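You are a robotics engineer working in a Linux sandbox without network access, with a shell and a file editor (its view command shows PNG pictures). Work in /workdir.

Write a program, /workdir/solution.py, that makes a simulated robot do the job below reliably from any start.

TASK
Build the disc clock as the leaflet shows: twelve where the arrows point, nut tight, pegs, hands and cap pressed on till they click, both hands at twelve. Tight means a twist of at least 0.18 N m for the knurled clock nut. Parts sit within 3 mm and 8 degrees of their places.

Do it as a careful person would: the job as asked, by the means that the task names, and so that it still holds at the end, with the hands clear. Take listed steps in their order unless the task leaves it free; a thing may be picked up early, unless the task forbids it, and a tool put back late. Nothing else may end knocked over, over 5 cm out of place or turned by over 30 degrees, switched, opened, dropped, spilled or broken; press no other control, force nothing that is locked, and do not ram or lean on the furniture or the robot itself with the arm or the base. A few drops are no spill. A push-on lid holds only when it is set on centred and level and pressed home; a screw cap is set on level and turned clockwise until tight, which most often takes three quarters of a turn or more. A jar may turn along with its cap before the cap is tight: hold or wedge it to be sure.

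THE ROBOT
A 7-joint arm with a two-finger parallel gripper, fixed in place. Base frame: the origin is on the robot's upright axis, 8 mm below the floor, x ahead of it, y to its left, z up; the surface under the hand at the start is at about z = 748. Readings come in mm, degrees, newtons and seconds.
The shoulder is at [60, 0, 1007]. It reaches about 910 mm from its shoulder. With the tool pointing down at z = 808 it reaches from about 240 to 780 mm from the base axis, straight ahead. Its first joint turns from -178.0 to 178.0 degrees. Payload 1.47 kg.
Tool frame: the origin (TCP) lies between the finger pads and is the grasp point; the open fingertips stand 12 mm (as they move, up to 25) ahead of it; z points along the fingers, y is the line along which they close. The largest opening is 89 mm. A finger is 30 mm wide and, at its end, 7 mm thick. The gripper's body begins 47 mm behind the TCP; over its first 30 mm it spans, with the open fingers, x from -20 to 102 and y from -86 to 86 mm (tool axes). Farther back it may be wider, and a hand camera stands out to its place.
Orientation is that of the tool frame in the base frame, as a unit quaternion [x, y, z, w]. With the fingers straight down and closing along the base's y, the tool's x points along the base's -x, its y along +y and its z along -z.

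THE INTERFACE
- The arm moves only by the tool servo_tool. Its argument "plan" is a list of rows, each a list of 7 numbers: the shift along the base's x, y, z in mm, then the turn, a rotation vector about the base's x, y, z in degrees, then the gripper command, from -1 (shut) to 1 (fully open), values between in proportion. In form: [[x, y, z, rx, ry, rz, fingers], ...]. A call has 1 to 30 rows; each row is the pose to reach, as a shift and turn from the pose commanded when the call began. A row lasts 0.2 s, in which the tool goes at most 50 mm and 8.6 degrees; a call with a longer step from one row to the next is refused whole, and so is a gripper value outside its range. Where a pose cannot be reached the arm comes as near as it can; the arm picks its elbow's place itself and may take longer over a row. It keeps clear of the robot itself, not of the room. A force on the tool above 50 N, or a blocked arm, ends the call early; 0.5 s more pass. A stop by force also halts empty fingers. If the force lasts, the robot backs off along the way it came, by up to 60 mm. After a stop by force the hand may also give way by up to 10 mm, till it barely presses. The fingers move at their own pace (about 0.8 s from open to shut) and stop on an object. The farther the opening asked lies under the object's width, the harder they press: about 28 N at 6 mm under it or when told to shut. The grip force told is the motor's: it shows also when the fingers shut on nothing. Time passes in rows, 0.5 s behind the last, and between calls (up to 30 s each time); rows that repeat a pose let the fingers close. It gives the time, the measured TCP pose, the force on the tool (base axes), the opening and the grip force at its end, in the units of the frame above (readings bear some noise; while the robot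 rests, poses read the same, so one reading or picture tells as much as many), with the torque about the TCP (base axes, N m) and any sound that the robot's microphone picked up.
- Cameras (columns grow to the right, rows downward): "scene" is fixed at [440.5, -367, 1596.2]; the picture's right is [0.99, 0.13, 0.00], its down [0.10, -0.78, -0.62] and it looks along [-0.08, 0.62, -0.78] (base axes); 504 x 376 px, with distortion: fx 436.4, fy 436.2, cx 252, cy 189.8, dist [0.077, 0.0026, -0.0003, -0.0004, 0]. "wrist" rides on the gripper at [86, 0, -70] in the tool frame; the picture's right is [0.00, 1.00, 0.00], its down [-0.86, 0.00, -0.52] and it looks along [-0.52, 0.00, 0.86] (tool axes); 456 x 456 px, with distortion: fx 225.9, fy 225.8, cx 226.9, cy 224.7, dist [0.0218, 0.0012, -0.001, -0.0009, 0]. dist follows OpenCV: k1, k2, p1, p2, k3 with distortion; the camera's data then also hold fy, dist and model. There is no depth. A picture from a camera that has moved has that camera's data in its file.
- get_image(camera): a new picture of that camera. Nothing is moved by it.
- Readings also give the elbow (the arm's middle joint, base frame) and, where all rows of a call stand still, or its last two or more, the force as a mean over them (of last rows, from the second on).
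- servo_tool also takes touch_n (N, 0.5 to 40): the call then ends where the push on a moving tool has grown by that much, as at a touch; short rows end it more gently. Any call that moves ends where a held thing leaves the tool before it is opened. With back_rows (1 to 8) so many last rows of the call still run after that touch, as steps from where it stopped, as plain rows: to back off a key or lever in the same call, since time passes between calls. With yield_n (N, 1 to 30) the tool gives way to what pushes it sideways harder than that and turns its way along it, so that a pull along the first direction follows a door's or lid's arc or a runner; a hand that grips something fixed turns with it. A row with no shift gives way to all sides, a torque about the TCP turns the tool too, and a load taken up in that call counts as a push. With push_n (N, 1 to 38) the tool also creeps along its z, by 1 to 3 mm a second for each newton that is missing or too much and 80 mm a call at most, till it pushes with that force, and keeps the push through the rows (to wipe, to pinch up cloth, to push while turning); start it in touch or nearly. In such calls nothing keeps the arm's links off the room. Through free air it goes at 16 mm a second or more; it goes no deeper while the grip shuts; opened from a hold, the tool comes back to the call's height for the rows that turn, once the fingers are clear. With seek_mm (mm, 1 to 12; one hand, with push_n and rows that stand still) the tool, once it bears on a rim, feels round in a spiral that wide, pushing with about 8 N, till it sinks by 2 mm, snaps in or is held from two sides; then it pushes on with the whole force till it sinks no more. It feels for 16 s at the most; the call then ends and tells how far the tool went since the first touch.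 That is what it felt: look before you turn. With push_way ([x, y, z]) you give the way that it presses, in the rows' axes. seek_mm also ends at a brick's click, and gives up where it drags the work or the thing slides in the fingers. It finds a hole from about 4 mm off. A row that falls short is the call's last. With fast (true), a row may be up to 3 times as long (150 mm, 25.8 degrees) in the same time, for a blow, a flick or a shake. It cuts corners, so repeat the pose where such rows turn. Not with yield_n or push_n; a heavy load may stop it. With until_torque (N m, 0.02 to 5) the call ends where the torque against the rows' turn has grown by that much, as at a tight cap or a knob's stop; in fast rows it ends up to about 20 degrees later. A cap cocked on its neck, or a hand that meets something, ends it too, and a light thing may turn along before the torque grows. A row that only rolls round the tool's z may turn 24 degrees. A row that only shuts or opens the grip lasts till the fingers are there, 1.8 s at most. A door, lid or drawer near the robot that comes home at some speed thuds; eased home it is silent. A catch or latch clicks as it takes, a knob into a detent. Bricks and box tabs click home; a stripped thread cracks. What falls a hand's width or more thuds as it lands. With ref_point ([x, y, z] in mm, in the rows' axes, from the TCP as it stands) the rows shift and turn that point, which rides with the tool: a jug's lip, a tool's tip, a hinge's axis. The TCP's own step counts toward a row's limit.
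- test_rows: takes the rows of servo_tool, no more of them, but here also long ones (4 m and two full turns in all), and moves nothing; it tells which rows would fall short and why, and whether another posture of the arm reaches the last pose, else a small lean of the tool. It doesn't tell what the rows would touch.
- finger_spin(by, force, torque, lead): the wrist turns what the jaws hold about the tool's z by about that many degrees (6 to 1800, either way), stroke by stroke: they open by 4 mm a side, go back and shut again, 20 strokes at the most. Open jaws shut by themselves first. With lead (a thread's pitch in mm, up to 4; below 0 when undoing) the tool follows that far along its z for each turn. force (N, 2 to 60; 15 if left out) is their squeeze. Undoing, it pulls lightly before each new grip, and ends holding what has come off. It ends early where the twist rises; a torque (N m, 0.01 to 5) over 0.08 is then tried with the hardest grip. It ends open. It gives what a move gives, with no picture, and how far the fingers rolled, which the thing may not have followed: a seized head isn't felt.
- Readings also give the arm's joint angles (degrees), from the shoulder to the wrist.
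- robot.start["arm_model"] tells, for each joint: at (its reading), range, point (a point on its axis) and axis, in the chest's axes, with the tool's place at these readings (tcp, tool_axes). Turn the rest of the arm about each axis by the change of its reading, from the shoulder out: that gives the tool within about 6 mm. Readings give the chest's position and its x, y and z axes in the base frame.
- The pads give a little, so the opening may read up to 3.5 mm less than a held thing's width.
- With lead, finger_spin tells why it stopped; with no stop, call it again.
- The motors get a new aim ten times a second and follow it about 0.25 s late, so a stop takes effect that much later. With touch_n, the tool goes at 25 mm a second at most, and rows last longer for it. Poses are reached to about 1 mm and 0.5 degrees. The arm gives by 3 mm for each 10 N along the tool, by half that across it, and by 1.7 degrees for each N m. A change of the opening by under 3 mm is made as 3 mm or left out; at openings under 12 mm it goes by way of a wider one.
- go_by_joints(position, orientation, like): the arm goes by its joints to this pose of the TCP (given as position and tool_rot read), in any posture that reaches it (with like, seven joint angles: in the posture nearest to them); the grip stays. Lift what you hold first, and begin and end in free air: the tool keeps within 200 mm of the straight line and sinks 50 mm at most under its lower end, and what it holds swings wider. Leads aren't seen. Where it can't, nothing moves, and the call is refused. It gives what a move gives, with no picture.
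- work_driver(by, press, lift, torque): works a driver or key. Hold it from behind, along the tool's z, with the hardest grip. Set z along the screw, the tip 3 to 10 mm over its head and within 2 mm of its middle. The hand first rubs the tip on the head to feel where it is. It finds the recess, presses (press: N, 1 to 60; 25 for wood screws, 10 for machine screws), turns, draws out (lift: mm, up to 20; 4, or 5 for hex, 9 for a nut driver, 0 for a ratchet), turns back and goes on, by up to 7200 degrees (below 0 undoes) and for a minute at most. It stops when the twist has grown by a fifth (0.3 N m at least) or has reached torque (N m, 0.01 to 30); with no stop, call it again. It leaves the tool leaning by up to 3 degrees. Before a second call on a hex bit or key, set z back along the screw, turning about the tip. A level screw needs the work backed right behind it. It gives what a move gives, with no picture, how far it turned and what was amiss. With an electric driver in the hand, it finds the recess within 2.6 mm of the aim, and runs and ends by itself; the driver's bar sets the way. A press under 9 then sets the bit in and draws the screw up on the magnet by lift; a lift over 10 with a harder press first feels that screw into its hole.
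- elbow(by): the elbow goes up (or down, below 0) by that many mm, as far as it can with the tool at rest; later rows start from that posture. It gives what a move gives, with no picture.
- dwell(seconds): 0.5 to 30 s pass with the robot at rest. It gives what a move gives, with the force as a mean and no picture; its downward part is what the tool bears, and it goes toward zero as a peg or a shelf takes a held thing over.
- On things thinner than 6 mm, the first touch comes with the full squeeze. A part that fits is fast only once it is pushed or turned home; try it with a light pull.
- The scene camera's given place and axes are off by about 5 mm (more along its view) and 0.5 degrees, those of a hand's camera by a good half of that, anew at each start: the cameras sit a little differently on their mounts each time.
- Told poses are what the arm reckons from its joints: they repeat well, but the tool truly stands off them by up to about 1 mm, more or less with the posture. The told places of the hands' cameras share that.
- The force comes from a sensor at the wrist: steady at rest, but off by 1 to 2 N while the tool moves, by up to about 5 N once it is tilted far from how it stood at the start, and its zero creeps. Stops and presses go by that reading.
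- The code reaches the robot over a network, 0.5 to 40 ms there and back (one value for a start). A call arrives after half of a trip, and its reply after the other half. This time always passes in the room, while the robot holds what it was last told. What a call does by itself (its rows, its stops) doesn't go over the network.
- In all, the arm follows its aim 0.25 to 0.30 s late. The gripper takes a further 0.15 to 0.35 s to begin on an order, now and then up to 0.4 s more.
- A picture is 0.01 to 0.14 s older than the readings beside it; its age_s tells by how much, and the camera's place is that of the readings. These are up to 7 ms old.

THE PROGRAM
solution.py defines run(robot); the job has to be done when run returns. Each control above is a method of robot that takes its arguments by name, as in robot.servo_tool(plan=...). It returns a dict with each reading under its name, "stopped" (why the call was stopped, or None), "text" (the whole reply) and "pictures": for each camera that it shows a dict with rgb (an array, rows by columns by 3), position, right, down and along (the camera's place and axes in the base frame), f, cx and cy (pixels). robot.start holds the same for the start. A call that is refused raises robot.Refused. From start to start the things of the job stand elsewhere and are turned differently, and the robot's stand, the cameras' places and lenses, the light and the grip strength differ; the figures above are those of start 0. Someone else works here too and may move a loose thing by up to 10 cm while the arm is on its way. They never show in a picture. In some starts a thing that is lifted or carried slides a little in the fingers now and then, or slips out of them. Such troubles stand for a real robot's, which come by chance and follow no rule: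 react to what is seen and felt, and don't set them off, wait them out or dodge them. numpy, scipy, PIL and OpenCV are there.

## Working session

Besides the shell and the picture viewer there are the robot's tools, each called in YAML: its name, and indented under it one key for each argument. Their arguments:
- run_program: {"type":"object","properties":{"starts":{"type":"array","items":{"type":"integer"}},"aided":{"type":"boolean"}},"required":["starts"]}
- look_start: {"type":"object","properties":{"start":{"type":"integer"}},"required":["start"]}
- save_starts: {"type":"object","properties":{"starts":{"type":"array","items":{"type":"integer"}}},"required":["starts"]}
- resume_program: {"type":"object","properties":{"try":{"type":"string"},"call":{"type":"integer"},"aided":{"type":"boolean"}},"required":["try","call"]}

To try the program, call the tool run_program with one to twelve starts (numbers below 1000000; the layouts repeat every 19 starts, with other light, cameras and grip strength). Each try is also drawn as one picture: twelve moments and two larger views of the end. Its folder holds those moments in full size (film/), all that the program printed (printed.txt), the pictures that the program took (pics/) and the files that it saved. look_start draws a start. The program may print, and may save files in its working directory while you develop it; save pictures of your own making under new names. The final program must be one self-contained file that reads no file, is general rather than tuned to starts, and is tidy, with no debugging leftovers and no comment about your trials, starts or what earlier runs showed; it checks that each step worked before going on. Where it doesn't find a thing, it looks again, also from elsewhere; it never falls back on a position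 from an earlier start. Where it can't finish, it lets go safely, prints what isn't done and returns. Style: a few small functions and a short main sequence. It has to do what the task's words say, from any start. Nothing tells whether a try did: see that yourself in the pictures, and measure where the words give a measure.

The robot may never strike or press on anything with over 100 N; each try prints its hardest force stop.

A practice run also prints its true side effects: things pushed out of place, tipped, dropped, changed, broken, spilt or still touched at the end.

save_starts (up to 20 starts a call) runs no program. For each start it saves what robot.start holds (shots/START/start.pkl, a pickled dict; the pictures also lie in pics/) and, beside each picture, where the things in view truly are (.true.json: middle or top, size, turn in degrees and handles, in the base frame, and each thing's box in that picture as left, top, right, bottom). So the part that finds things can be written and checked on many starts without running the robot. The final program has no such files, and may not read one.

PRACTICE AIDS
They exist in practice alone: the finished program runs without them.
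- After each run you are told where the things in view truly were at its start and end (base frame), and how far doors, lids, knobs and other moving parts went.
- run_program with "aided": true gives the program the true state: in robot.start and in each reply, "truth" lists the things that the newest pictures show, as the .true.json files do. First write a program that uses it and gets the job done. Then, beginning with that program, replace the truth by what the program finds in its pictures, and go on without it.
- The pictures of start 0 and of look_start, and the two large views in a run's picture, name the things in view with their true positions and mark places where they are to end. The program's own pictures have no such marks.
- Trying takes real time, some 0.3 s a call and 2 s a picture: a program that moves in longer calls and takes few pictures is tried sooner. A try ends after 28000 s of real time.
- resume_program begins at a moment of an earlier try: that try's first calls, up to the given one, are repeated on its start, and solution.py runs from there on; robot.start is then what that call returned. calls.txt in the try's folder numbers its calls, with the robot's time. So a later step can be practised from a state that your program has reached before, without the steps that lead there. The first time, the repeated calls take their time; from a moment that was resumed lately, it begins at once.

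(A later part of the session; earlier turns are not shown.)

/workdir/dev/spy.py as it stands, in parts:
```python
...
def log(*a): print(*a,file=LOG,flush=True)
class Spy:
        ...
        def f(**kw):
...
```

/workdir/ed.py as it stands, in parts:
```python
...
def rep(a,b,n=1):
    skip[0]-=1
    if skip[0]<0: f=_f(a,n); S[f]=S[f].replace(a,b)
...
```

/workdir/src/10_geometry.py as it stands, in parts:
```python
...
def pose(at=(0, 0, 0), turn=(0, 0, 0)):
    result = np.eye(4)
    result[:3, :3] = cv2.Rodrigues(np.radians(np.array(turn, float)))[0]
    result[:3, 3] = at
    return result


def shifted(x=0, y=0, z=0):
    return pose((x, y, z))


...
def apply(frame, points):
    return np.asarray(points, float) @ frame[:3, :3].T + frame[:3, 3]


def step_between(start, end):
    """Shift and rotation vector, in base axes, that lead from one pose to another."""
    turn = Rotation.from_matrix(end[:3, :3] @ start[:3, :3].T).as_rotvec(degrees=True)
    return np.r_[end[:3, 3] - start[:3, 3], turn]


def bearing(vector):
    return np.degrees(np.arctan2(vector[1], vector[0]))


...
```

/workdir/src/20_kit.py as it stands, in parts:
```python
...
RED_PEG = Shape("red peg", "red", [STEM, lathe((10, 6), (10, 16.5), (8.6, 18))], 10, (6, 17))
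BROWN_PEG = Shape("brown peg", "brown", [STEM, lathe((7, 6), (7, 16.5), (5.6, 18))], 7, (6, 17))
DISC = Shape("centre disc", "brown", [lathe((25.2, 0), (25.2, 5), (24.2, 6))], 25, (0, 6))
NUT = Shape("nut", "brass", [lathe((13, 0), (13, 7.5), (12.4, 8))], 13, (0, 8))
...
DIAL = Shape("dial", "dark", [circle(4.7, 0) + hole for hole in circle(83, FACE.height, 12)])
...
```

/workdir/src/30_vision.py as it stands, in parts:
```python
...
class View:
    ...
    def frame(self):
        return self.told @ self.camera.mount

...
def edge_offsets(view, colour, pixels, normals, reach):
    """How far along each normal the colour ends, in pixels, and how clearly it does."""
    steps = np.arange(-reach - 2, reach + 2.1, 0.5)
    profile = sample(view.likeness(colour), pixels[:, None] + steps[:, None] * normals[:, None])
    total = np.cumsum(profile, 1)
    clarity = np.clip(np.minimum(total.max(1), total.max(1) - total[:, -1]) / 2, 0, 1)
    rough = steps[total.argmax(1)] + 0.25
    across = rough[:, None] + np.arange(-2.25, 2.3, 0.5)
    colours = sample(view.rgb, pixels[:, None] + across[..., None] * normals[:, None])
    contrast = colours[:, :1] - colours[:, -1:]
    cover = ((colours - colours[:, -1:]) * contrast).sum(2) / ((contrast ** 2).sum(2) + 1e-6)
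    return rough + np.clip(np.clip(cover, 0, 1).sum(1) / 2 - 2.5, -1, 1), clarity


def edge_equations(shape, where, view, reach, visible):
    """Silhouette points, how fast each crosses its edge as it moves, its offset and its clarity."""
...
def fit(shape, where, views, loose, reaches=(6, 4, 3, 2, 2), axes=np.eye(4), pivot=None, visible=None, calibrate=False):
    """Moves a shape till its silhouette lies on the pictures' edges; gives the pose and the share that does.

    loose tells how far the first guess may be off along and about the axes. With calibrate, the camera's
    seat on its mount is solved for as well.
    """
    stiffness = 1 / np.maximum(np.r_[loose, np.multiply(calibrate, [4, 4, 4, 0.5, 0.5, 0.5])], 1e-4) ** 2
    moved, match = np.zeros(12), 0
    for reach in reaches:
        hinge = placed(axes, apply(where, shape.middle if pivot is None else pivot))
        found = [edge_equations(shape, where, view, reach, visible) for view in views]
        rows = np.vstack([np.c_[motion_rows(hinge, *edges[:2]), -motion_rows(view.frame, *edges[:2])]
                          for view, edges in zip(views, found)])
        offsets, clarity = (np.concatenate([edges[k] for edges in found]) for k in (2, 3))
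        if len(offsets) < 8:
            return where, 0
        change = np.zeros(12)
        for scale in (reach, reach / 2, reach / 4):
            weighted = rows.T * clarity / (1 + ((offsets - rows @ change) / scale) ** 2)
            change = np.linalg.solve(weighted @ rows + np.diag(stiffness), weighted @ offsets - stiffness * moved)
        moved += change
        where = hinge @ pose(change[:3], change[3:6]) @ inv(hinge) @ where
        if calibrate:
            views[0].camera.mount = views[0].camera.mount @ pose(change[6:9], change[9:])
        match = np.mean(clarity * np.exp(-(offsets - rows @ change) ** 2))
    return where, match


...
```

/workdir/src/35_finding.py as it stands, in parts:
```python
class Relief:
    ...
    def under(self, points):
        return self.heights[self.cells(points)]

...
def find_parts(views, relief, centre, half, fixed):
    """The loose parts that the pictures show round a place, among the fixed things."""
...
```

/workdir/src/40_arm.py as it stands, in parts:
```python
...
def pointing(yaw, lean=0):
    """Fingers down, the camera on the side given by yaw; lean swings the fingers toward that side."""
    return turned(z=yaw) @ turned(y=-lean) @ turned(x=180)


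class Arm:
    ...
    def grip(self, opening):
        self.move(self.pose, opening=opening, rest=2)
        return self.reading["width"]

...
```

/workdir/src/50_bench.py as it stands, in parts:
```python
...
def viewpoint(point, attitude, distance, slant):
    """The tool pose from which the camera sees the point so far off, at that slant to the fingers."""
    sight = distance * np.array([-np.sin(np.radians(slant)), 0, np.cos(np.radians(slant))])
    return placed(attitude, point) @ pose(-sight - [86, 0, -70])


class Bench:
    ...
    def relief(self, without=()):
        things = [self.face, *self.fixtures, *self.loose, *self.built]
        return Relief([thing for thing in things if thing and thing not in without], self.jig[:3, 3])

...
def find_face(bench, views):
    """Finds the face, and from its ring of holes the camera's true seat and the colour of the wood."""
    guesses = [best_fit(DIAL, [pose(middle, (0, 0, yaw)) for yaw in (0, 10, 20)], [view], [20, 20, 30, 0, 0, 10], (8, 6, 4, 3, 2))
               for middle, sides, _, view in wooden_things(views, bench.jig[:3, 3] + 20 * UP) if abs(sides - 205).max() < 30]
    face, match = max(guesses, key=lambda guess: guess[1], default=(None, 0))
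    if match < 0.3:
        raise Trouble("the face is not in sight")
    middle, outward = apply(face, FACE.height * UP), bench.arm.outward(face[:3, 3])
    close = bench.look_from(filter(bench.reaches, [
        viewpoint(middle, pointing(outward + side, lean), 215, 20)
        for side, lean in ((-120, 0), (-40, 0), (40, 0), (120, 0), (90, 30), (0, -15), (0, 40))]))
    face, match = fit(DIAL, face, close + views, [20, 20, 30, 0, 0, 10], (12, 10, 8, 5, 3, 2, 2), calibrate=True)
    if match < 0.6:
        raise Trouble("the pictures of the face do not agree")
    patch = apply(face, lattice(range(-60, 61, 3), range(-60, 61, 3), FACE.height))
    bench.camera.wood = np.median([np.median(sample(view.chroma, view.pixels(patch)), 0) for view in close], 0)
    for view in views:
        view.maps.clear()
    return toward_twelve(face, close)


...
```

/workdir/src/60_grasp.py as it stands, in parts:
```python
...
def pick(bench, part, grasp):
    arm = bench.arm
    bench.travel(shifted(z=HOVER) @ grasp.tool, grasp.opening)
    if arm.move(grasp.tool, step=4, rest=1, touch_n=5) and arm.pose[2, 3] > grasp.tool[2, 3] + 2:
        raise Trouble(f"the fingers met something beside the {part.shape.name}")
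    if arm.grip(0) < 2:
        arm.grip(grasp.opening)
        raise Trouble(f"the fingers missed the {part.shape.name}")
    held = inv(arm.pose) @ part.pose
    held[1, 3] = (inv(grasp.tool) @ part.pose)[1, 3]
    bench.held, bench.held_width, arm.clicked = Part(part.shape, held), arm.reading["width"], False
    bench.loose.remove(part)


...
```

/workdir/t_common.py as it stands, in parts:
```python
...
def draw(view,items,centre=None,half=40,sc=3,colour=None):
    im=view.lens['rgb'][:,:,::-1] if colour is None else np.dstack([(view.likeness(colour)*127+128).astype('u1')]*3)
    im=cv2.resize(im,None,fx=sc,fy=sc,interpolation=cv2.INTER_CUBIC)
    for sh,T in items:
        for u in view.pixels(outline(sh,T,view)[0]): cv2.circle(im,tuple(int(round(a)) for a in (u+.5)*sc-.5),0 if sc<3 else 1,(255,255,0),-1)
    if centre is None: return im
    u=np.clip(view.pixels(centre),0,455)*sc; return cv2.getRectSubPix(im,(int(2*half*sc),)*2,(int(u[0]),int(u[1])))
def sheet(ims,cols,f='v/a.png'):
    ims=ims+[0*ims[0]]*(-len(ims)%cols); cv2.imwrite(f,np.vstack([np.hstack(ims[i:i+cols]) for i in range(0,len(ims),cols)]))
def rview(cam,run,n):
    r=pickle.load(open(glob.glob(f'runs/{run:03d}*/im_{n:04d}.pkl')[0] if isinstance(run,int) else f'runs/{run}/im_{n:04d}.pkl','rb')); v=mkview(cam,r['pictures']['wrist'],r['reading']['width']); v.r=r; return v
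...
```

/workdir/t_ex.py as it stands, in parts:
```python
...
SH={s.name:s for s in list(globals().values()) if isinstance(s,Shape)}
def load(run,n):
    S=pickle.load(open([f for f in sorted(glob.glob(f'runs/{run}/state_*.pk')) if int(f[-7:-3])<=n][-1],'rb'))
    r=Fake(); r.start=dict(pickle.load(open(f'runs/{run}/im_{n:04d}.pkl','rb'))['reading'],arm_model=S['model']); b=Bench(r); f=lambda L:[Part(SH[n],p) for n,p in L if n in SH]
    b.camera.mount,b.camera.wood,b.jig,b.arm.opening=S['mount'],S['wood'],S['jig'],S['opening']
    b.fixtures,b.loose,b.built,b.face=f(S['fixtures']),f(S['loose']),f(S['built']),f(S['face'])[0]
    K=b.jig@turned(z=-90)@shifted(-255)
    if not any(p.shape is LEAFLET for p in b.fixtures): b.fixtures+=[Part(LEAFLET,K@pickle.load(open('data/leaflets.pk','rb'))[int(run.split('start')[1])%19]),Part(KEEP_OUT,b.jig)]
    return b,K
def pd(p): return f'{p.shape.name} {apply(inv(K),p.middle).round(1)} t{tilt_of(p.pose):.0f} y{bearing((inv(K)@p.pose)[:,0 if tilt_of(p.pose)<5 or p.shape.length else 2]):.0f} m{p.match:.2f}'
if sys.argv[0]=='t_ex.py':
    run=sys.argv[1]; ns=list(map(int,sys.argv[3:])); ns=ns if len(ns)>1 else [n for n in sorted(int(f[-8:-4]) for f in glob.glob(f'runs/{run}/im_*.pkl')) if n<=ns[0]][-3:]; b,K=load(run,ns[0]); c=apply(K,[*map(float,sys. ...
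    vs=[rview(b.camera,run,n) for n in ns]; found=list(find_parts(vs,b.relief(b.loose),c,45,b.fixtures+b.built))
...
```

View /workdir/v/a.png

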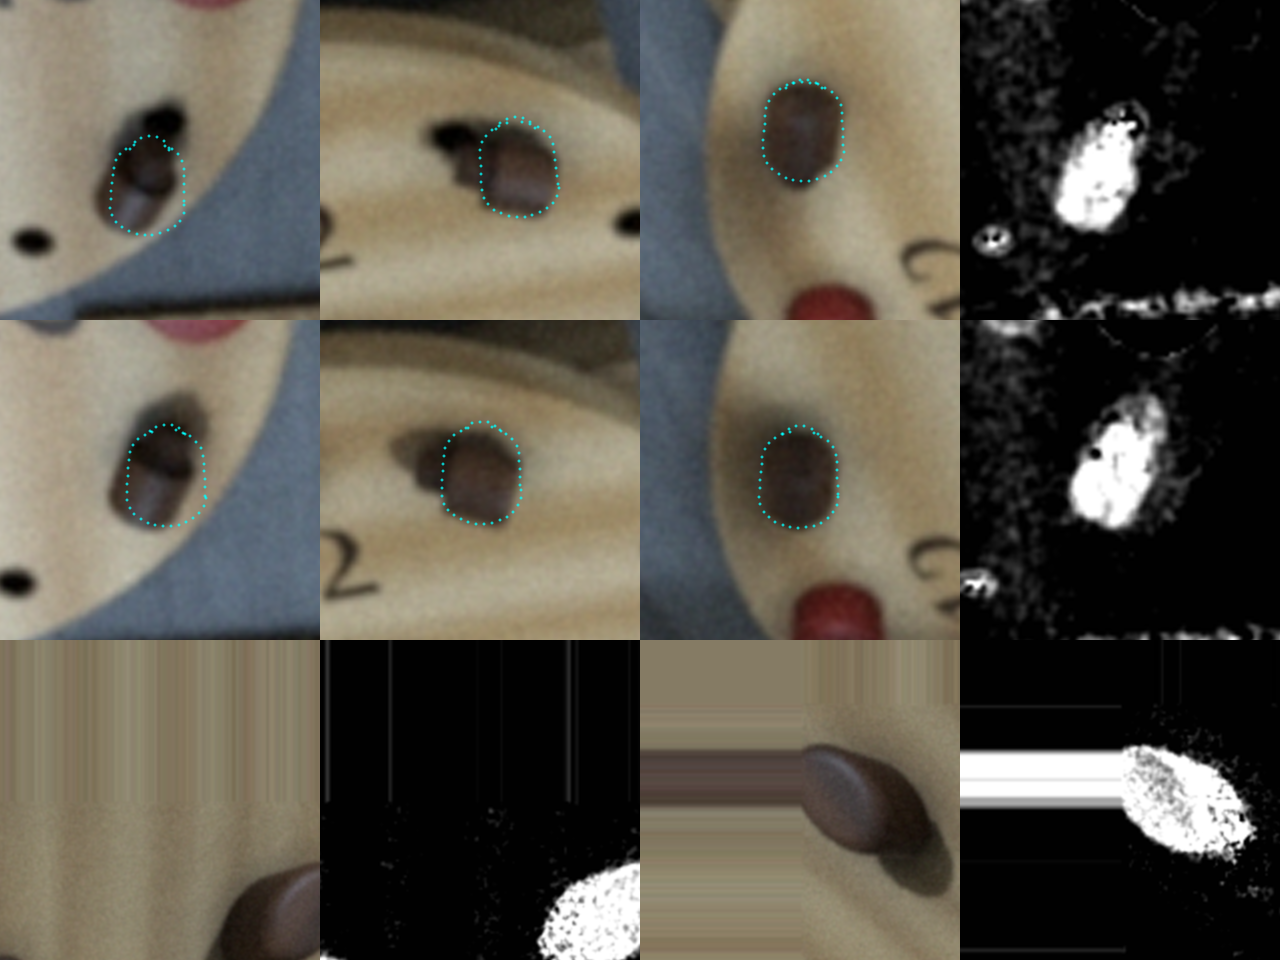

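```bash
cd /workdir && awk '/^#[0-9]+/{n=substr($1,2)+0} n<=928' runs/046_start111/log.txt | grep -v '^#' | cut -c1-170 | head -90
```

```text
=== survey [] call 0 cpu 0 real 0
 fit find_face dial [ 4.8  3.1 -3. ] [-0.   0.  -0.9] m0.70
scan 9 centre disc [434.3 120.8  18.6] t0 y-110 m0.41; brown peg [ 676.3 -148.     7.7] t90 y151 m0.55; nut [433.1  61.9  18.2] t52 y73 m0.42; cap [490.3  88.6  12. ] t13
=== mount_face [] call 41 cpu 14 real 81
!!! TROUBLE the red peg is not where it was call 47
scan 9 brown peg [ 676.5 -148.7    5.6] t90 y148 m0.57; brown peg [ 527.5 -120.9   18. ] t0 y51 m0.39; cap [426.8  54.7  10.2] t0 y-47 m0.46; cap [491.1  87.2  13.7] t90 
 fit measure_face dial [ 0.  -0.3  0.1]  m0.77
face face [ 0.5 -5.8 32.6] t0 y90 m1.00 
 fit lower_face face [5.7 3.3 0.2] [ 0.5 -0.5 -0. ] m0.59
 fit lower_face face [ 0.2 -0.3  0.2]  m0.63
 fit measure_face dial [-0.6 -1.5  0.2]  m0.76
face face [254.4  -1.5  37.7] t0 y90 m1.00 
=== mount [('centre disc', 0)] call 90 cpu 26 real 157
 best_fit centre disc [254.4  -1.5  48.2] t0 y90 m0.00
on spindle None
scan 10 centre disc [433.9 120.   18.5] t0 y125 m0.40; brown peg [ 676.9 -148.7    8. ] t60 y131 m0.57; brown peg [528.  -71.3  17.2] t0 y59 m0.42; nut [431.6  59.6  13.9
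examined centre disc [433.2 121.9  17. ] t0 y-41 m0.44  im 117
picked sc0.95 o12 lean0 w50.2 at [-0.5 -0.  20.9] 
 fit insert centre disc [-0.6 -2.1 -0. ]  m0.33
 slide (4,)  [255.5  -0.5  49.2] 
 slide (4,)  [255.4   0.   45.1] 
let go centre disc [255.4  -0.6  48. ] t0 y-30 m1.00 
 best_fit centre disc [254.2  -0.7  48.5] t0 y84 m0.44
on spindle centre disc [254.2  -0.7  48.5] t0 y84 m0.44
 fit measure_face dial [-0.1 -0.1  0.4]  m0.77
face face [254.3  -1.6  38.1] t0 y90 m1.00 
=== mount [('nut', 0)] call 152 cpu 39 real 265
 best_fit nut [255.4  -2.4  67.6] t0 y84 m0.07
on spindle None
examined nut [433.3  62.   17.8] t0 y82 m0.46  im 164
picked sc1.07 o12 lean0 w25.1 at [-1.  -0.  21.6] 
 fit insert nut [-0.3 -1.5 -0. ]  m0.39
 slide (3,)  [255.   -1.   55.8] 
let go nut [255.   -1.   59.9] t0 y100 m1.00 
 best_fit nut [254.6  -0.4  60.8] t0 y90 m0.46
on spindle nut [254.6  -0.4  60.8] t0 y90 m0.46
 best_fit nut [255.4   0.   56.9] t0 y95 m0.34
on spindle None
 fit measure_face dial [0.8 1.2 0.6]  m0.74
face face [255.1  -0.4  38.7] t0 y90 m1.00 
!!! TROUBLE the nut is not down on its seat call 214
scan 7 brown peg [ 676.  -146.5   11.4] t30 y13 m0.62; cap [491.7  88.3  11.8] t90 y172 m0.51; red peg [380.7  22.    6.1] t180 y-64 m0.47; red peg [528.8  27.3  10.6] t9
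 best_fit nut [255.2   0.1  56.9] t0 y92 m0.34
on spindle None
scan 8 brown peg [ 677.7 -153.2    0.4] t63 y134 m0.41; brown peg [528.1 -71.1  17. ] t0 y58 m0.42; cap [490.9  89.1  13.2] t90 y-24 m0.52; red peg [380.6  22.4   5.2] t1
scan 5 brown peg [ 677.8 -150.8    6.9] t90 y151 m0.42; cap [492.2  86.   10.6] t0 y51 m0.42; hour hand [526.2  65.2  17. ] t121 y92 m0.38; minute hand [570.6  66.4  15.8
!!! TROUBLE no nut is to be seen call 307
scan 5 cap [489.6  87.8   7.7] t0 y57 m0.40; red peg [633.6 -28.    5.9] t180 y-39 m0.38; hour hand [524.3  66.8  14.3] t146 y91 m0.64; minute hand [570.6  66.4  13.6] t1
 best_fit nut [255.2   0.4  56.5] t0 y100 m0.38
on spindle nut [255.2   0.4  56.5] t0 y100 m0.38
 best_fit nut [255.1   0.3  56.7] t0 y103 m0.36
on spindle None
 fit measure_face dial [-0.  -0.  -0.6]  m0.77
face face [255.1  -0.4  38.2] t0 y90 m1.00 
!!! TROUBLE the nut is not down on its seat call 397
scan 3 hour hand [525.9  64.9  17.7] t0 y89 m0.42; minute hand [571.   68.8  16.9] t107 y91 m0.39; red peg [378.7  22.    7.3] t176 y98 m0.61
 best_fit nut [255.3   0.2  56.1] t0 y98 m0.38
on spindle None
scan 7 brown peg [ 676.4 -148.4    6.3] t90 y149 m0.55; cap [491.8  88.6  12.9] t90 y176 m0.57; red peg [381.3  21.9   6. ] t180 y-23 m0.45; red peg [635.8 -27.    7.6] t
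scan 4 red peg [-277.7 -149.4   11. ] t90 y-80 m0.92; hour hand [525.4  65.7  17.1] t0 y90 m0.50; minute hand [571.   66.2  14.3] t153 y91 m0.43; red peg [378.8  22.    7
!!! TROUBLE no nut is to be seen call 543
scan 5 brown peg [ 676.4 -151.2    8.3] t90 y150 m0.39; cap [491.4  86.6   9.2] t0 y128 m0.40; hour hand [525.9  66.2  14.8] t30 y89 m0.46; red peg [-277.7 -149.4   11. ]
 best_fit nut [255.3   0.3  56.3] t0 y107 m0.38
on spindle nut [255.3   0.3  56.3] t0 y107 m0.38
 best_fit nut [255.3   0.4  56.5] t0 y103 m0.38
on spindle nut [255.3   0.4  56.5] t0 y103 m0.38
 fit measure_face dial [ 0.1 -0.4  0.1]  m0.74
face face [255.2  -0.8  38.2] t0 y90 m1.00 
=== mount [('red peg', 12)] call 633 cpu 235 real 1280
examined red peg [378.2  20.7   5.7] t180 y124 m0.61  im 639
picked sc1.01 o8 lean0 w19.5 at [-9.5  0.  20.3] 
let go red peg [252.8 -58.5  55.8] t90 y137 m1.00 
examined red peg [253.  -59.9  55.5] t90 y139 m0.49  im 662
picked sc0.83 o12 lean0 w20.1 at [-9.7 -0.1 22.2] 
let go red peg [286.5 -54.2  59.8] t0 y120 m1.00 
examined red peg [285.7 -53.9  57.1] t0 y54 m0.59  im 684
picked sc1.16 o12 lean0 w20.1 at [-0.9  0.1 20.5] 
 fit find_hole hole [-2.3  1.1 -0. ]  m0.93
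 fit insert red peg [-0.3 -1.  -0. ]  m0.36
 slide ()  [253.7  83.   45.7] 
let go red peg [253.7  83.   57.2] t0 y50 m1.00 
examined red peg [253.2  83.2  57.4] t0 y61 m0.53  im 705
 press 13 CLICK [-0.1 -2.1 -5.5] 
=== mount [('red peg', 3)] call 714 cpu 240 real 1417
!!! TROUBLE the red peg is not where it was call 723
scan 7 brown peg [ 676.7 -148.8    7.4] t80 y143 m0.62; brown peg [576.1 -70.9  18.9] t90 y-109 m0.38; cap [490.1  84.2  11.1] t0 y52 m0.43; red peg [635.9 -27.5   7. ] t
examined red peg [634.9 -27.7   6.3] t180 y29 m0.67  im 742
picked sc1.22 o12 lean0 w19.5 at [-9.4  0.  19.8] 
let go red peg [256.5 -61.   55.6] t90 y139 m1.00 
examined red peg [254.8 -60.6  55.3] t95 y141 m0.49  im 766
```

```bash
cd /workdir && cat > /tmp/a.py <<'E'
exec(open('t_ex.py').read())
import re
for d in sorted(glob.glob('runs/04[16]*'))+sorted(glob.glob('runs/03[469]*')):
    L=open(d+'/log.txt').read(); S=pickle.load(open(sorted(glob.glob(d+'/state_*.pk'))[1],'rb'))
    ms=[float(x) for x in re.findall(r'examined brown peg .* m([0-9.]+)',L)]; mr=[float(x) for x in re.findall(r'examined red peg .* m([0-9.]+)',L)]
    print(d[5:],re.findall(r'fit find_face dial.* (m[0-9.]+)',L),step_between(np.eye(4),S['mount']),'brown %.2f red %.2f'%(np.median(ms or [0]),np.median(mr or [0])),S['wood'])
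E
python /tmp/a.py
```

```text
041_start100 ['m0.82'] [-0.5   1.99 -5.71  0.04 -0.37 -0.  ] brown 0.85 red 0.91 [0.16 0.27]
041_start101 ['m0.91'] [ 1.71  2.58  2.94 -0.24  0.28  0.29] brown 0.80 red 0.93 [0.11 0.26]
041_start102 ['m0.90'] [ 1.87 -2.9  -2.49  0.25  0.45 -0.02] brown 0.00 red 0.00 [0.13 0.23]
041_start103 ['m0.94'] [-1.37 -2.   -6.83 -0.03  0.15 -0.08] brown 0.00 red 0.93 [0.1  0.25]
041_start104 ['m0.92'] [ 4.44  0.65  3.19  0.19 -0.11 -0.3 ] brown 0.85 red 0.94 [0.07 0.17]
041_start105 ['m0.96'] [ 1.75 -0.75 -2.68 -0.19 -0.06  0.09] brown 0.87 red 0.97 [0.15 0.3 ]
041_start106 ['m0.94'] [-3.03 -1.47 -4.85  0.01  0.18 -0.41] brown 0.81 red 0.97 [0.14 0.29]
041_start107 ['m0.86'] [-0.76  1.43 -0.57 -0.13  0.2   0.2 ] brown 0.78 red 0.91 [0.08 0.23]
046_start108 ['m0.86'] [ 1.32  0.85 -2.4   0.05 -0.26 -0.1 ] brown 0.76 red 0.86 [0.13 0.24]
046_start109 ['m0.92'] [-2.67 -1.57 -3.99 -0.22  0.42  0.13] brown 0.00 red 0.94 [0.08 0.2 ]
046_start110 ['m0.88'] [-2.04 -0.46 -3.69 -0.23 -0.03 -0.22] brown 0.79 red 0.93 [0.11 0.2 ]
046_start111 ['m0.70'] [ 4.32 -2.09 -1.03  0.1  -0.19  0.96] brown 0.49 red 0.55 [0.07 0.19]
046_start112 ['m0.87'] [ 1.49  0.74  2.73  0.29 -0.37  0.12] brown 0.78 red 0.92 [0.09 0.21]
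046_start113 ['m0.93'] [ 0.88 -1.94 -6.19  0.06  0.19 -0.13] brown 0.83 red 0.95 [0.09 0.25]
046_start114 ['m0.88'] [ 4.58  0.49 -4.61  0.24  0.14 -0.03] brown 0.00 red 0.90 [0.08 0.26]
046_start115 ['m0.93'] [ 1.34  0.55 -0.79 -0.15  0.12 -0.1 ] brown 0.84 red 0.97 [0.12 0.22]
046_start116 ['m0.85'] [-1.25 -0.06 -1.27 -0.25  0.2   0.41] brown 0.74 red 0.85 [0.14 0.27]
046_start117 ['m0.87'] [-0.58 -3.71 -2.05 -0.14 -0.01  0.07] brown 0.86 red 0.91 [0.15 0.27]
046_start118 ['m0.92'] [ 1.34 -1.06 -2.21 -0.12  0.06  0.36] brown 0.82 red 0.97 [0.11 0.22]
034_start38 ['m0.88'] [ 2.29 -3.69  2.01  0.16  0.2   0.02] brown 0.00 red 0.86 [0.07 0.23]
034_start40 ['m0.84'] [ 0.14  1.73 -1.69 -0.14  0.31  0.25] brown 0.00 red 0.91 [0.13 0.2 ]
034_start41 ['m0.88'] [ 3.17 -2.57  1.75 -0.15  0.06 -0.11] brown 0.74 red 0.90 [0.15 0.28]
034_start44 ['m0.88'] [-2.11 -0.07  4.75 -0.33  0.04  0.19] brown 0.81 red 0.93 [0.17 0.28]
036_start10 ['m0.86'] [ 0.4  -5.62 -1.37 -0.24  0.24 -0.2 ] brown 0.00 red 0.00 [0.13 0.26]
036_start11 ['m0.88'] [ 1.56  0.81  1.52 -0.15  0.25 -0.26] brown 0.91 red 0.99 [0.11 0.23]
036_start13 ['m0.89'] [-0.14 -1.99  6.69 -0.07  0.21  0.05] brown 0.77 red 0.89 [0.12 0.22]
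036_start14 ['m0.84'] [ 0.35 -0.41  0.58  0.05  0.13 -0.23] brown 0.73 red 0.93 [0.17 0.27]
036_start16 ['m0.92'] [-0.8   0.44 -0.57 -0.25  0.32 -0.1 ] brown 0.74 red 0.92 [0.1 0.2]
036_start18 ['m0.78'] [-2.1  -2.94  0.88 -0.2   0.51 -0.24] brown 0.00 red 0.81 [0.08 0.2 ]
036_start3 ['m0.88'] [ 3.03 -0.96  0.5  -0.25  0.06  0.09] brown 0.69 red 0.94 [0.11 0.28]
036_start7 ['m0.81'] [ 2.32 -0.87 -0.52 -0.18  0.08 -0.01] brown 0.72 red 0.81 [0.1  0.23]
039_start57 ['m0.85'] [ 0.21 -1.8  -6.12  0.17  0.25 -0.15] brown 0.82 red 0.93 [0.12 0.22]
039_start63 ['m0.95'] [ 0.24  0.94 -1.51 -0.11  0.03 -0.12] brown 0.82 red 0.96 [0.16 0.3 ]
039_start64 ['m0.90'] [ 1.43 -1.8   4.37 -0.23  0.02 -0.19] brown 0.81 red 0.90 [0.07 0.19]
039_start65 ['m0.84'] [ 0.06 -0.58  8.61 -0.36  0.29 -0.08] brown 0.87 red 0.94 [0.08 0.22]
039_start67 ['m0.93'] [-1.1  -0.96 -3.85 -0.53  0.12 -0.05] brown 0.81 red 0.94 [0.16 0.27]
039_start71 ['m0.93'] [-2.08  1.16  0.64  0.04  0.32 -0.29] brown 0.83 red 0.97 [0.15 0.23]
039_start72 ['m0.91'] [ 1.45  1.16  9.83 -0.19  0.01 -0.2 ] brown 0.79 red 0.93 [0.16 0.29]
039_start74 ['m0.89'] [-0.04 -1.07 -5.17 -0.24  0.25 -0.04] brown 0.82 red 0.95 [0.11 0.26]
```

```bash
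cd /workdir && cat > t_cal.py <<'E'
exec(open('t_ex.py').read())
run=sys.argv[1]; st=sorted(int(f[-7:-3]) for f in glob.glob(f'runs/{run}/state_*.pk'))[1]
N=sorted(int(f[-8:-4]) for f in glob.glob(f'runs/{run}/im_*.pkl')); b,K=load(run,[n for n in N if n>st][0])
vs=[rview(b.camera,run,n) for n in N[:10]]; face=b.face.pose
def report():
    print('mount',step_between(np.eye(4),b.camera.mount),'face',face[:3,3],bearing(face[:,0]))
    for n,v in zip(N,vs):
        p,s,o,c=edge_equations(DIAL,face,v,3,None)
        if len(o): print(' ',n,len(o),'off %.2f sd %.2f clar %.2f'%(np.average(o,weights=c+1e-6),o[c>.5].std() if (c>.5).any() else 0,c.mean()),apply(inv(face),v.frame[:3,3]),v.lens.get('age_s'))
report()
sheet([draw(v,[(DIAL,face)],apply(face,[0,0,15]),130,1.3) for v in vs],4)
for k in range(3):
    face,m=fit(DIAL,face,vs,[20,20,30,0,0,10],(3,2,2),calibrate=True); print(m,step_between(np.eye(4),b.camera.mount))
E
python t_cal.py 046_start111; ./S 046_start111 0 24
```

```text
mount [ 4.32 -2.09 -1.03  0.1  -0.19  0.96] face [342.91 450.37 763.94] 42.51010598124911
  5 83 off -4.84 sd 0.00 clar 0.00 [-150.46 -333.18  468.48] 0.097
  7 100 off -0.35 sd 0.18 clar 1.00 [-111.68  -54.63  468.18] 0.105
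  9 203 off -0.43 sd 0.21 clar 1.00 [-21.22 -66.52 219.67] 0.112
  11 199 off -0.42 sd 0.37 clar 1.00 [ 68.61 -29.29 220.06] 0.104
  13 195 off -0.45 sd 0.33 clar 1.00 [ 46.46  65.76 220.17] 0.093
  15 198 off -0.42 sd 0.34 clar 1.00 [-51.21  60.51 219.77] 0.119
  17 192 off -0.44 sd 0.78 clar 1.00 [ 14.89 -27.32 230.35] 0.097
  19 197 off -0.45 sd 0.49 clar 1.00 [122.59  36.63 192.76] 0.097
  21 191 off -0.45 sd 0.51 clar 1.00 [-66.7  -17.53 220.99] 0.09
0.7021397737904997 [ 4.8  -2.18 -1.03  0.07 -0.38  1.29]
0.7013264026245674 [ 4.98 -2.25 -1.02  0.05 -0.45  1.42]
0.7010847331189236 [ 5.06 -2.27 -1.01  0.04 -0.48  1.47]
=== survey [] call 0 cpu 0 real 0
#1 go_by t2 [ 411.5 112.4 1093.2] F [-0.3 0. 0. ] w 88.8 
#2 go_by t4 [ 386.4 -152.6 1131.4] F [ 0. 0.2 -0.1] w 88.8 
#4 go_by t6 [ 407.4 93.5 1132. ] F [0.2 0. 0. ] w 88.8 
#6 go_by t7 [ 265.9 295.3 1131.5] F [ 0. -0.2 0.1] w 88.8 
#8 go_by t11 [333.7 465.9 913.1] F [-0.1 -0.1 -0.1] w 88.8 
#10 go_by t13 [328.2 451. 914.2] F [ 0.1 0.4 -0.2] w 88.8 
#12 go_by t16 [341.9 442.5 914.2] F [ 0. -0.1 -0.2] w 88.8 
#14 go_by t18 [352.5 454.3 913.7] F [-0.1 -0.4 -0.1] w 88.8 
#16 go_by t19 [405.4 415.4 889.6] F [ 0. -0.1 0.2] w 88.8 
#18 go_by t23 [351.2 474.1 912.5] F [ 0.1 0.1 -0.3] w 88.8 
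#20 go_by t25 [290.1 375. 874.9] F [-0.2 0.1 0.1] w 88.8 
 fit find_face dial [ 4.8 3.1 -3. ] [-0. 0. -0.9] m0.70
#22 go_by t28 [515.7 277.4 884. ] F [0.1 0.2 0. ] w 88.8 
#24 go_by t32 [526.6 258.2 884.4] F [0.1 0. 0. ] w 88.8 
```

View /workdir/v/a.png

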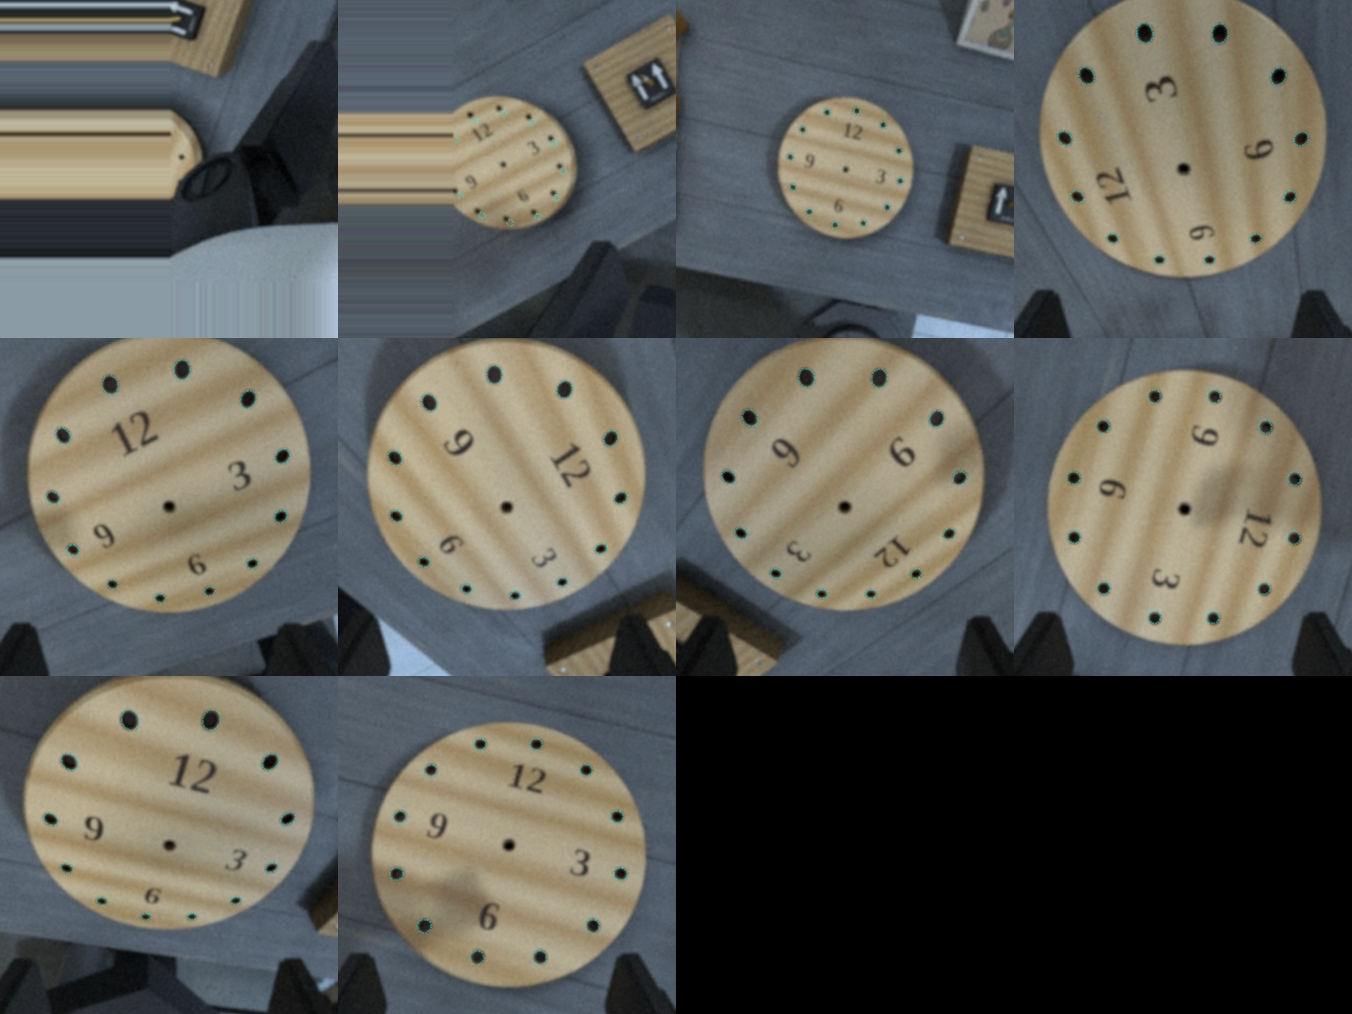

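```bash
cd /workdir && cat > t_cal2.py <<'E'
exec(open('t_ex.py').read())
import inspect,re
from multiprocessing import Pool
src=open('src/30_vision.py').read().replace('[4, 4, 4, 0.5, 0.5, 0.5]','PRIOR'); exec(src)
def one(d):
    global PRIOR
    run=d[5:]; st=sorted(int(f[-7:-3]) for f in glob.glob(f'runs/{run}/state_*.pk'))[1]
    N=sorted(int(f[-8:-4]) for f in glob.glob(f'runs/{run}/im_*.pkl')); b,K=load(run,[n for n in N if n>st][0])
    L=open(d+'/log.txt').read(); last=int(re.findall(r'#(\d+)',L[:L.index('fit find_face')])[-1])
    vs=[rview(b.camera,run,n) for n in N if n<=st]; k=sum(n<=last for n in N); out=[]
    ex=[(SH[a],np.array(list(map(float,p.split()))),int(n)) for a,p,n in re.findall(r'examined (red peg|brown peg|nut|centre disc) \[([^\]]*)\] t0 .* im (\d+)',L)][:8]
    ev=[[rview(b.camera,run,m) for m in [m for m in N if m<=n][-3:]] for _,_,n in ex]
    for prior,views in [([4,4,4,.5,.5,.5],vs[:k]),([1,1,2,.1,.1,.1],vs[:k]),([.5,.5,1,.04,.04,.04],vs[:k]),([.25,.25,.5,.02,.02,.02],vs[:k]),([.5,.5,1,.04,.04,.04],vs)]:
        PRIOR=prior; b.camera.mount=np.eye(4)
        face,m=fit(DIAL,b.face.pose,views,[20,20,30,0,0,10],(12,10,8,5,3,2,2),calibrate=True)
        ms=[fit(sh,pose(apply(K,p)-sh.middle),v,[4,4,4,0,0,0],visible=b.relief(b.loose+[b.face]).in_sight)[1] for (sh,p,n),v in zip(ex,ev)]
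        out.append(np.r_[step_between(np.eye(4),b.camera.mount),np.mean(ms or [np.nan])])
    return run,np.array(out)
R=Pool(8).map(one,sorted(glob.glob('runs/04[16]*'))+sorted(glob.glob('runs/03[469]*')))
for run,o in R:
    if o[0,6]<.8: print(run,o[:,6],o[:,5])
A=np.array([o for _,o in R]); print(np.nanmean(A[:,:,6],0).round(3).tolist()); print((A[:,:4,:6]-A[:,4:,:6]).std(0)); print(A[:,4].std(0),A[:,4].mean(0))
E
nproc; time python t_cal2.py
```

```text
2
041_start102 [0.63 0.63 0.64 0.64 0.63] [-0.02  0.03  0.06  0.03  0.02]
041_start104 [0.78 0.77 0.7  0.62 0.72] [-0.29 -0.17 -0.04  0.   -0.1 ]
041_start107 [0.77 0.78 0.78 0.76 0.78] [0.2  0.13 0.04 0.01 0.07]
046_start108 [0.77 0.8  0.85 0.85 0.85] [-0.1  -0.08 -0.04 -0.01 -0.02]
046_start110 [0.8  0.8  0.81 0.81 0.81] [-0.23 -0.17 -0.05 -0.02 -0.09]
046_start111 [0.47 0.65 0.65 0.64 0.65] [ 0.95 -0.05  0.02  0.02 -0.  ]
046_start112 [0.78 0.8  0.81 0.8  0.81] [0.12 0.09 0.04 0.01 0.05]
046_start116 [0.74 0.75 0.7  0.67 0.72] [0.4  0.26 0.07 0.01 0.13]
034_start38 [0.78 0.78 0.79 0.78 0.79] [0.03 0.03 0.04 0.02 0.04]
034_start40 [0.77 0.77 0.73 0.72 0.74] [0.25 0.17 0.05 0.01 0.09]
036_start11 [0.71 0.72 0.73 0.73 0.73] [-0.26 -0.17 -0.05 -0.   -0.09]
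036_start13 [0.79 0.81 0.84 0.85 0.85] [ 0.04  0.03  0.03  0.01 -0.01]
036_start18 [0.74 0.75 0.76 0.76 0.77] [-0.27 -0.22 -0.   -0.   -0.08]
036_start7 [0.73 0.72 0.73 0.76 0.74] [-0.01 -0.03 -0.02  0.    0.  ]
[0.794, 0.8, 0.792, 0.783, 0.798]
[[0.5  0.53 0.19 0.12 0.14 0.19]
 [0.33 0.28 0.14 0.06 0.08 0.05]
 [0.05 0.09 0.06 0.03 0.02 0.04]
 [0.23 0.25 0.37 0.05 0.06 0.06]]
[1.69 1.62 3.83 0.08 0.09 0.07 0.05] [ 0.77 -0.39 -0.56 -0.02  0.06 -0.02  0.8 ]
real	0m36.848s
user	1m5.800s
sys	0m4.739s
```

```bash
cd /workdir && cat > /tmp/e1.py <<'E'
from ed import *
rep('[4, 4, 4, 0.5, 0.5, 0.5]','[1, 1, 2, 0.1, 0.1, 0.1]')
rep('''        viewpoint(middle, pointing(outward + side, lean), 215, 20)
        for side, lean in ((-120, 0), (-40, 0), (40, 0), (120, 0), (90, 30), (0, -15), (0, 40))]))''','''        viewpoint(middle, pointing(outward + side, lean), 215, 20) @ shifted(y=aside) for side, lean, aside in
        ((-120, 0, 0), (-40, 0, 0), (40, 0, 0), (120, 0, 0), (90, 30, 0), (0, -15, 0), (0, 0, -110), (0, 0, 110), (0, 40, 0))]))''')
rep('''    if arm.grip(0) < 2:
        arm.grip(grasp.opening)''','''    if not 2 < arm.grip(0) < grasp.width + 3:
        arm.grip(grasp.opening)''')
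E
PYTHONPATH=. python /tmp/e1.py; cat ed.py; cat > /tmp/a.py <<'E'
exec(open('t_ex.py').read())
run='046_start111'; ims=[]; N=sorted(int(f[-8:-4]) for f in glob.glob(f'runs/{run}/im_*.pkl'))
b,K=load(run,43); b.camera.mount=np.eye(4); print(fit(DIAL,b.face.pose,[rview(b.camera,run,n) for n in N[:10]],[20,20,30,0,0,10],(12,10,8,5,3,2,2),calibrate=True)[1]); M=b.camera.mount; print(step_between(np.eye(4),M))
for last,xy in [(936,(300,70)),(975,(296,73)),(164,(433,62))]:
    ns=[n for n in N if n<=last][-3:]; b,K=load(run,ns[0]); b.camera.mount=M; c=apply(K,[*xy,8]); c[2]=b.relief(b.loose).under(c)+6
    vs=[rview(b.camera,run,n) for n in ns]; found=list(find_parts(vs,b.relief(b.loose),c,45,b.fixtures+b.built))
    for p in found: print(pd(p))
    ims+=[draw(v,[(p.shape,p.pose) for p in found],c,40,4) for v in vs]+[draw(vs[0],[],c,40,4,found[0].shape.colour)]
sheet(ims,4)
E
python /tmp/a.py; grep -h '^picked' runs/04[16]*/log.txt runs/039*/log.txt | awk '{print $5}' | sed 's/w//' | awk '{printf "%d\n",$1+.5}' | sort -n | uniq -c | tr '\n' ';'
```

```text
# transactional edits: nothing is written unless the whole script succeeds
import glob,atexit,sys
S={f:open(f).read() for f in sorted(glob.glob('src/*.py'))}; ok=[True]; skip=[int(sys.argv[1]) if len(sys.argv)>1 else 0]
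def _h(t,v,tb): ok[0]=False; print('EDIT FAILED line',tb.tb_lineno,t.__name__,str(v)[:200])
sys.excepthook=_h
def _f(a,n=1):
    hits=[f for f in S if a in S[f]]; assert len(hits)==1 and S[hits[0]].count(a)==n,(a,hits); return hits[0]
def rep(a,b,n=1):
    skip[0]-=1
    if skip[0]<0: f=_f(a,n); S[f]=S[f].replace(a,b)
def between(a,b,new):
    skip[0]-=1
    if skip[0]>=0: return
    f=_f(a); s=S[f]; i=s.index(a); j=s.find(b,i+1) if b else -1
    if b and j<0: print('note: to end of file for',a[:30])
    S[f]=s[:i]+new+(s[j:] if j>=0 else '')
@atexit.register
def _w():
    if ok[0]:
        for f in S: open(f,'w').write(S[f])
0.7301758147874413
[ 3.03 -1.97 -1.13  0.13  0.35 -0.05]
brown peg [306.2  65.7  52.6] t90 y-28 m0.56
brown peg [296.2  72.8  51.8] t0 y69 m0.56
nut [433.6  61.5  18.1] t0 y20 m0.61
      6 4;     70 7;      1 10;      3 11;      1 12;     18 13;    307 14;     40 16;      1 17;     10 18;     12 19;    135 20;      1 21;     13 25;     20 26;      6 48;      8 49;     16 50;
```

View /workdir/v/a.png

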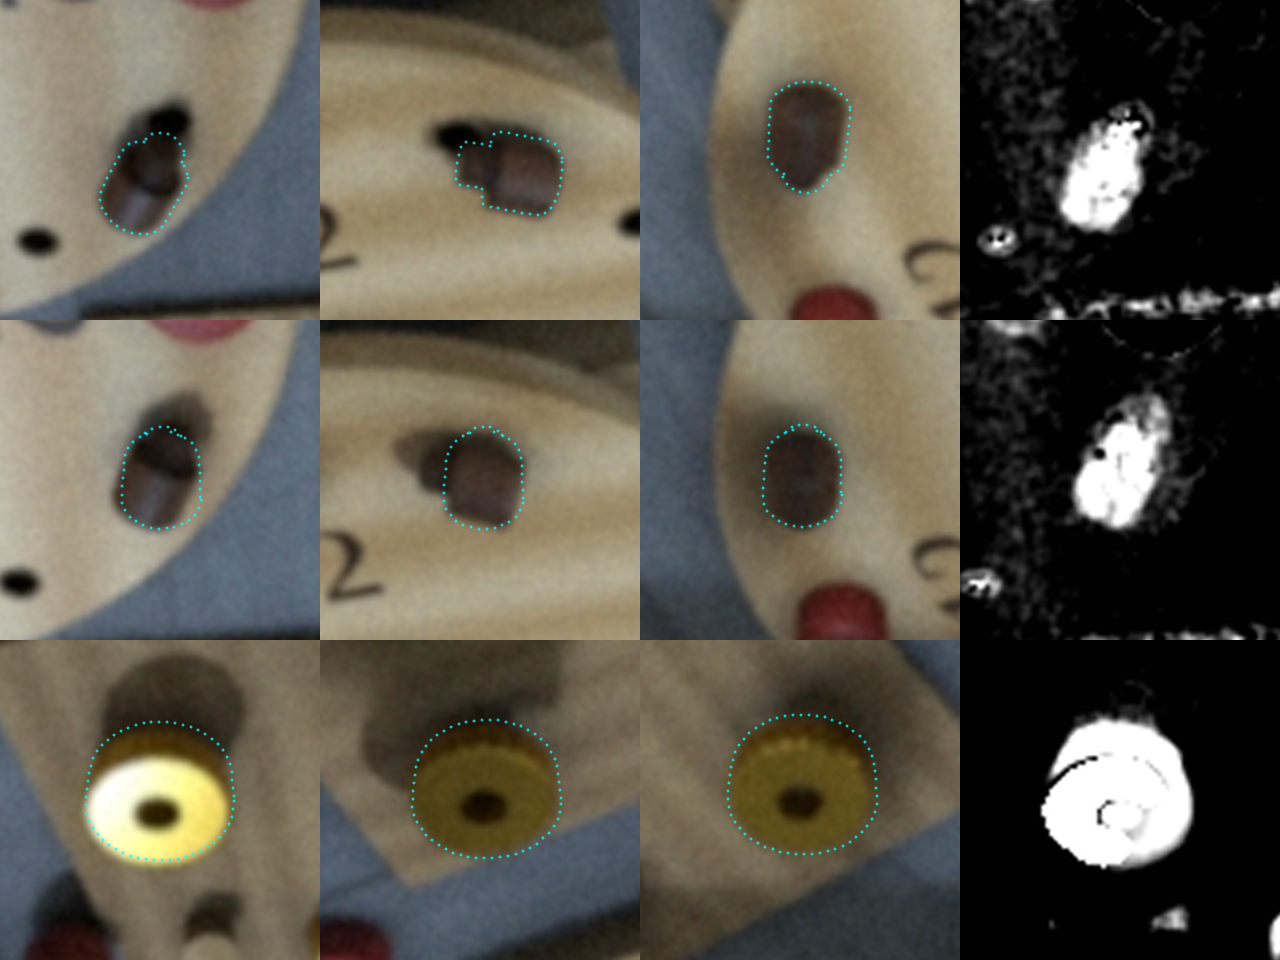

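```bash
cd /workdir && cat > t_cal3.py <<'E'
exec(open('t_ex.py').read())
import inspect,re
from multiprocessing import Pool
src=open('src/30_vision.py').read().replace('    contrast = colours[:, :1]','    colours = colours ** GAMMA\n    contrast = colours[:, :1]'); exec(src)
def bias(sh,T,vs):
    E=[edge_equations(sh,T,v,2,None) for v in vs]; o,c=(np.concatenate([e[k] for e in E]) for k in (2,3)); return np.median(o[c>.5])
def one(d):
    global GAMMA
    run=d[5:]; st=sorted(int(f[-7:-3]) for f in glob.glob(f'runs/{run}/state_*.pk'))[1]
    N=sorted(int(f[-8:-4]) for f in glob.glob(f'runs/{run}/im_*.pkl')); b,K=load(run,[n for n in N if n>st][0])
    L=open(d+'/log.txt').read(); last=int(re.findall(r'#(\d+)',L[:L.index('fit find_face')])[-1])
    vs=[rview(b.camera,run,n) for n in N if n<=last]; out=[]
    ex=[(SH[a],np.array(list(map(float,p.split()))),int(n)) for a,p,n in re.findall(r'examined (red peg|brown peg|nut|centre disc) \[([^\]]*)\] t0 .* im (\d+)',L)][:16]
    ev=[[rview(b.camera,run,m) for m in [m for m in N if m<=n][-3:]] for _,_,n in ex]
    for GAMMA in (1,1.6,2.2):
        b.camera.mount=np.eye(4)
        face,m=fit(DIAL,b.face.pose,vs,[20,20,30,0,0,10],(12,10,8,5,3,2,2),calibrate=True)
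        F=[(sh,v,*fit(sh,pose(apply(K,p)-sh.middle),v,[4,4,4,0,0,0],visible=b.relief(b.loose+[b.face]).in_sight)) for (sh,p,n),v in zip(ex,ev)]
        out.append([[m,bias(DIAL,face,vs)]]+[np.median([[m,bias(sh,T,v)] for sh,v,T,m in F if sh is s] or [[np.nan]*2],0) for s in (RED_PEG,BROWN_PEG,NUT,DISC)])
    return run,np.array(out)
R=Pool(2).map(one,sorted(glob.glob('runs/04[16]*'))+sorted(glob.glob('runs/03[469]*')))
A=np.array([o for _,o in R])
for k,n in enumerate(['match','bias']):
    print(n,'dial red brown nut disc: mean | sd | min');print(np.c_[np.nanmean(A[...,k],0),np.nanstd(A[...,k],0),np.nanmin(A[...,k],0)])
for r,o in R:
    if r[-3:] in('111','116','102'): print(r);print(o.transpose(0,2,1).reshape(3,-1))
E
time python t_cal3.py
```

```text
match dial red brown nut disc: mean | sd | min
[[0.88 0.87 0.76 0.67 0.66 0.05 0.05 0.07 0.09 0.07 0.73 0.69 0.48 0.41 0.49]
 [0.94 0.89 0.77 0.68 0.66 0.04 0.04 0.07 0.09 0.07 0.81 0.74 0.49 0.42 0.5 ]
 [0.92 0.89 0.76 0.66 0.65 0.03 0.04 0.07 0.09 0.07 0.84 0.76 0.5  0.41 0.5 ]]
bias dial red brown nut disc: mean | sd | min
[[-0.26 -0.11 -0.05 -0.32 -0.03  0.08  0.09  0.1   0.22  0.14 -0.45 -0.34 -0.41 -1.11 -0.25]
 [-0.04 -0.02  0.03 -0.3   0.    0.08  0.09  0.11  0.22  0.14 -0.21 -0.26 -0.31 -1.05 -0.25]
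 [ 0.15  0.04  0.11 -0.3   0.04  0.07  0.08  0.12  0.23  0.15 -0.02 -0.21 -0.25 -1.06 -0.25]]
041_start102
[[ 0.9    nan   nan  0.73  0.54 -0.25   nan   nan -0.25  0.06]
 [ 0.96   nan   nan  0.73  0.53 -0.04   nan   nan -0.25  0.08]
 [ 0.95   nan   nan  0.7   0.53  0.15   nan   nan -0.25  0.15]]
046_start111
[[ 0.73  0.69  0.48  0.55  0.49 -0.45 -0.34 -0.41 -0.45  0.17]
 [ 0.81  0.74  0.49  0.59  0.5  -0.21 -0.26 -0.31 -0.36  0.15]
 [ 0.84  0.76  0.5   0.62  0.5  -0.02 -0.21 -0.25 -0.33  0.19]]
046_start116
[[ 0.85  0.81  0.76  0.41  0.7  -0.38 -0.28 -0.13 -0.79  0.04]
 [ 0.94  0.87  0.78  0.42  0.69 -0.17 -0.17 -0.03 -0.84  0.09]
 [ 0.96  0.9   0.79  0.41  0.69  0.01 -0.09  0.05 -0.88  0.13]]
real	0m33.050s
user	0m57.957s
sys	0m4.009s
```

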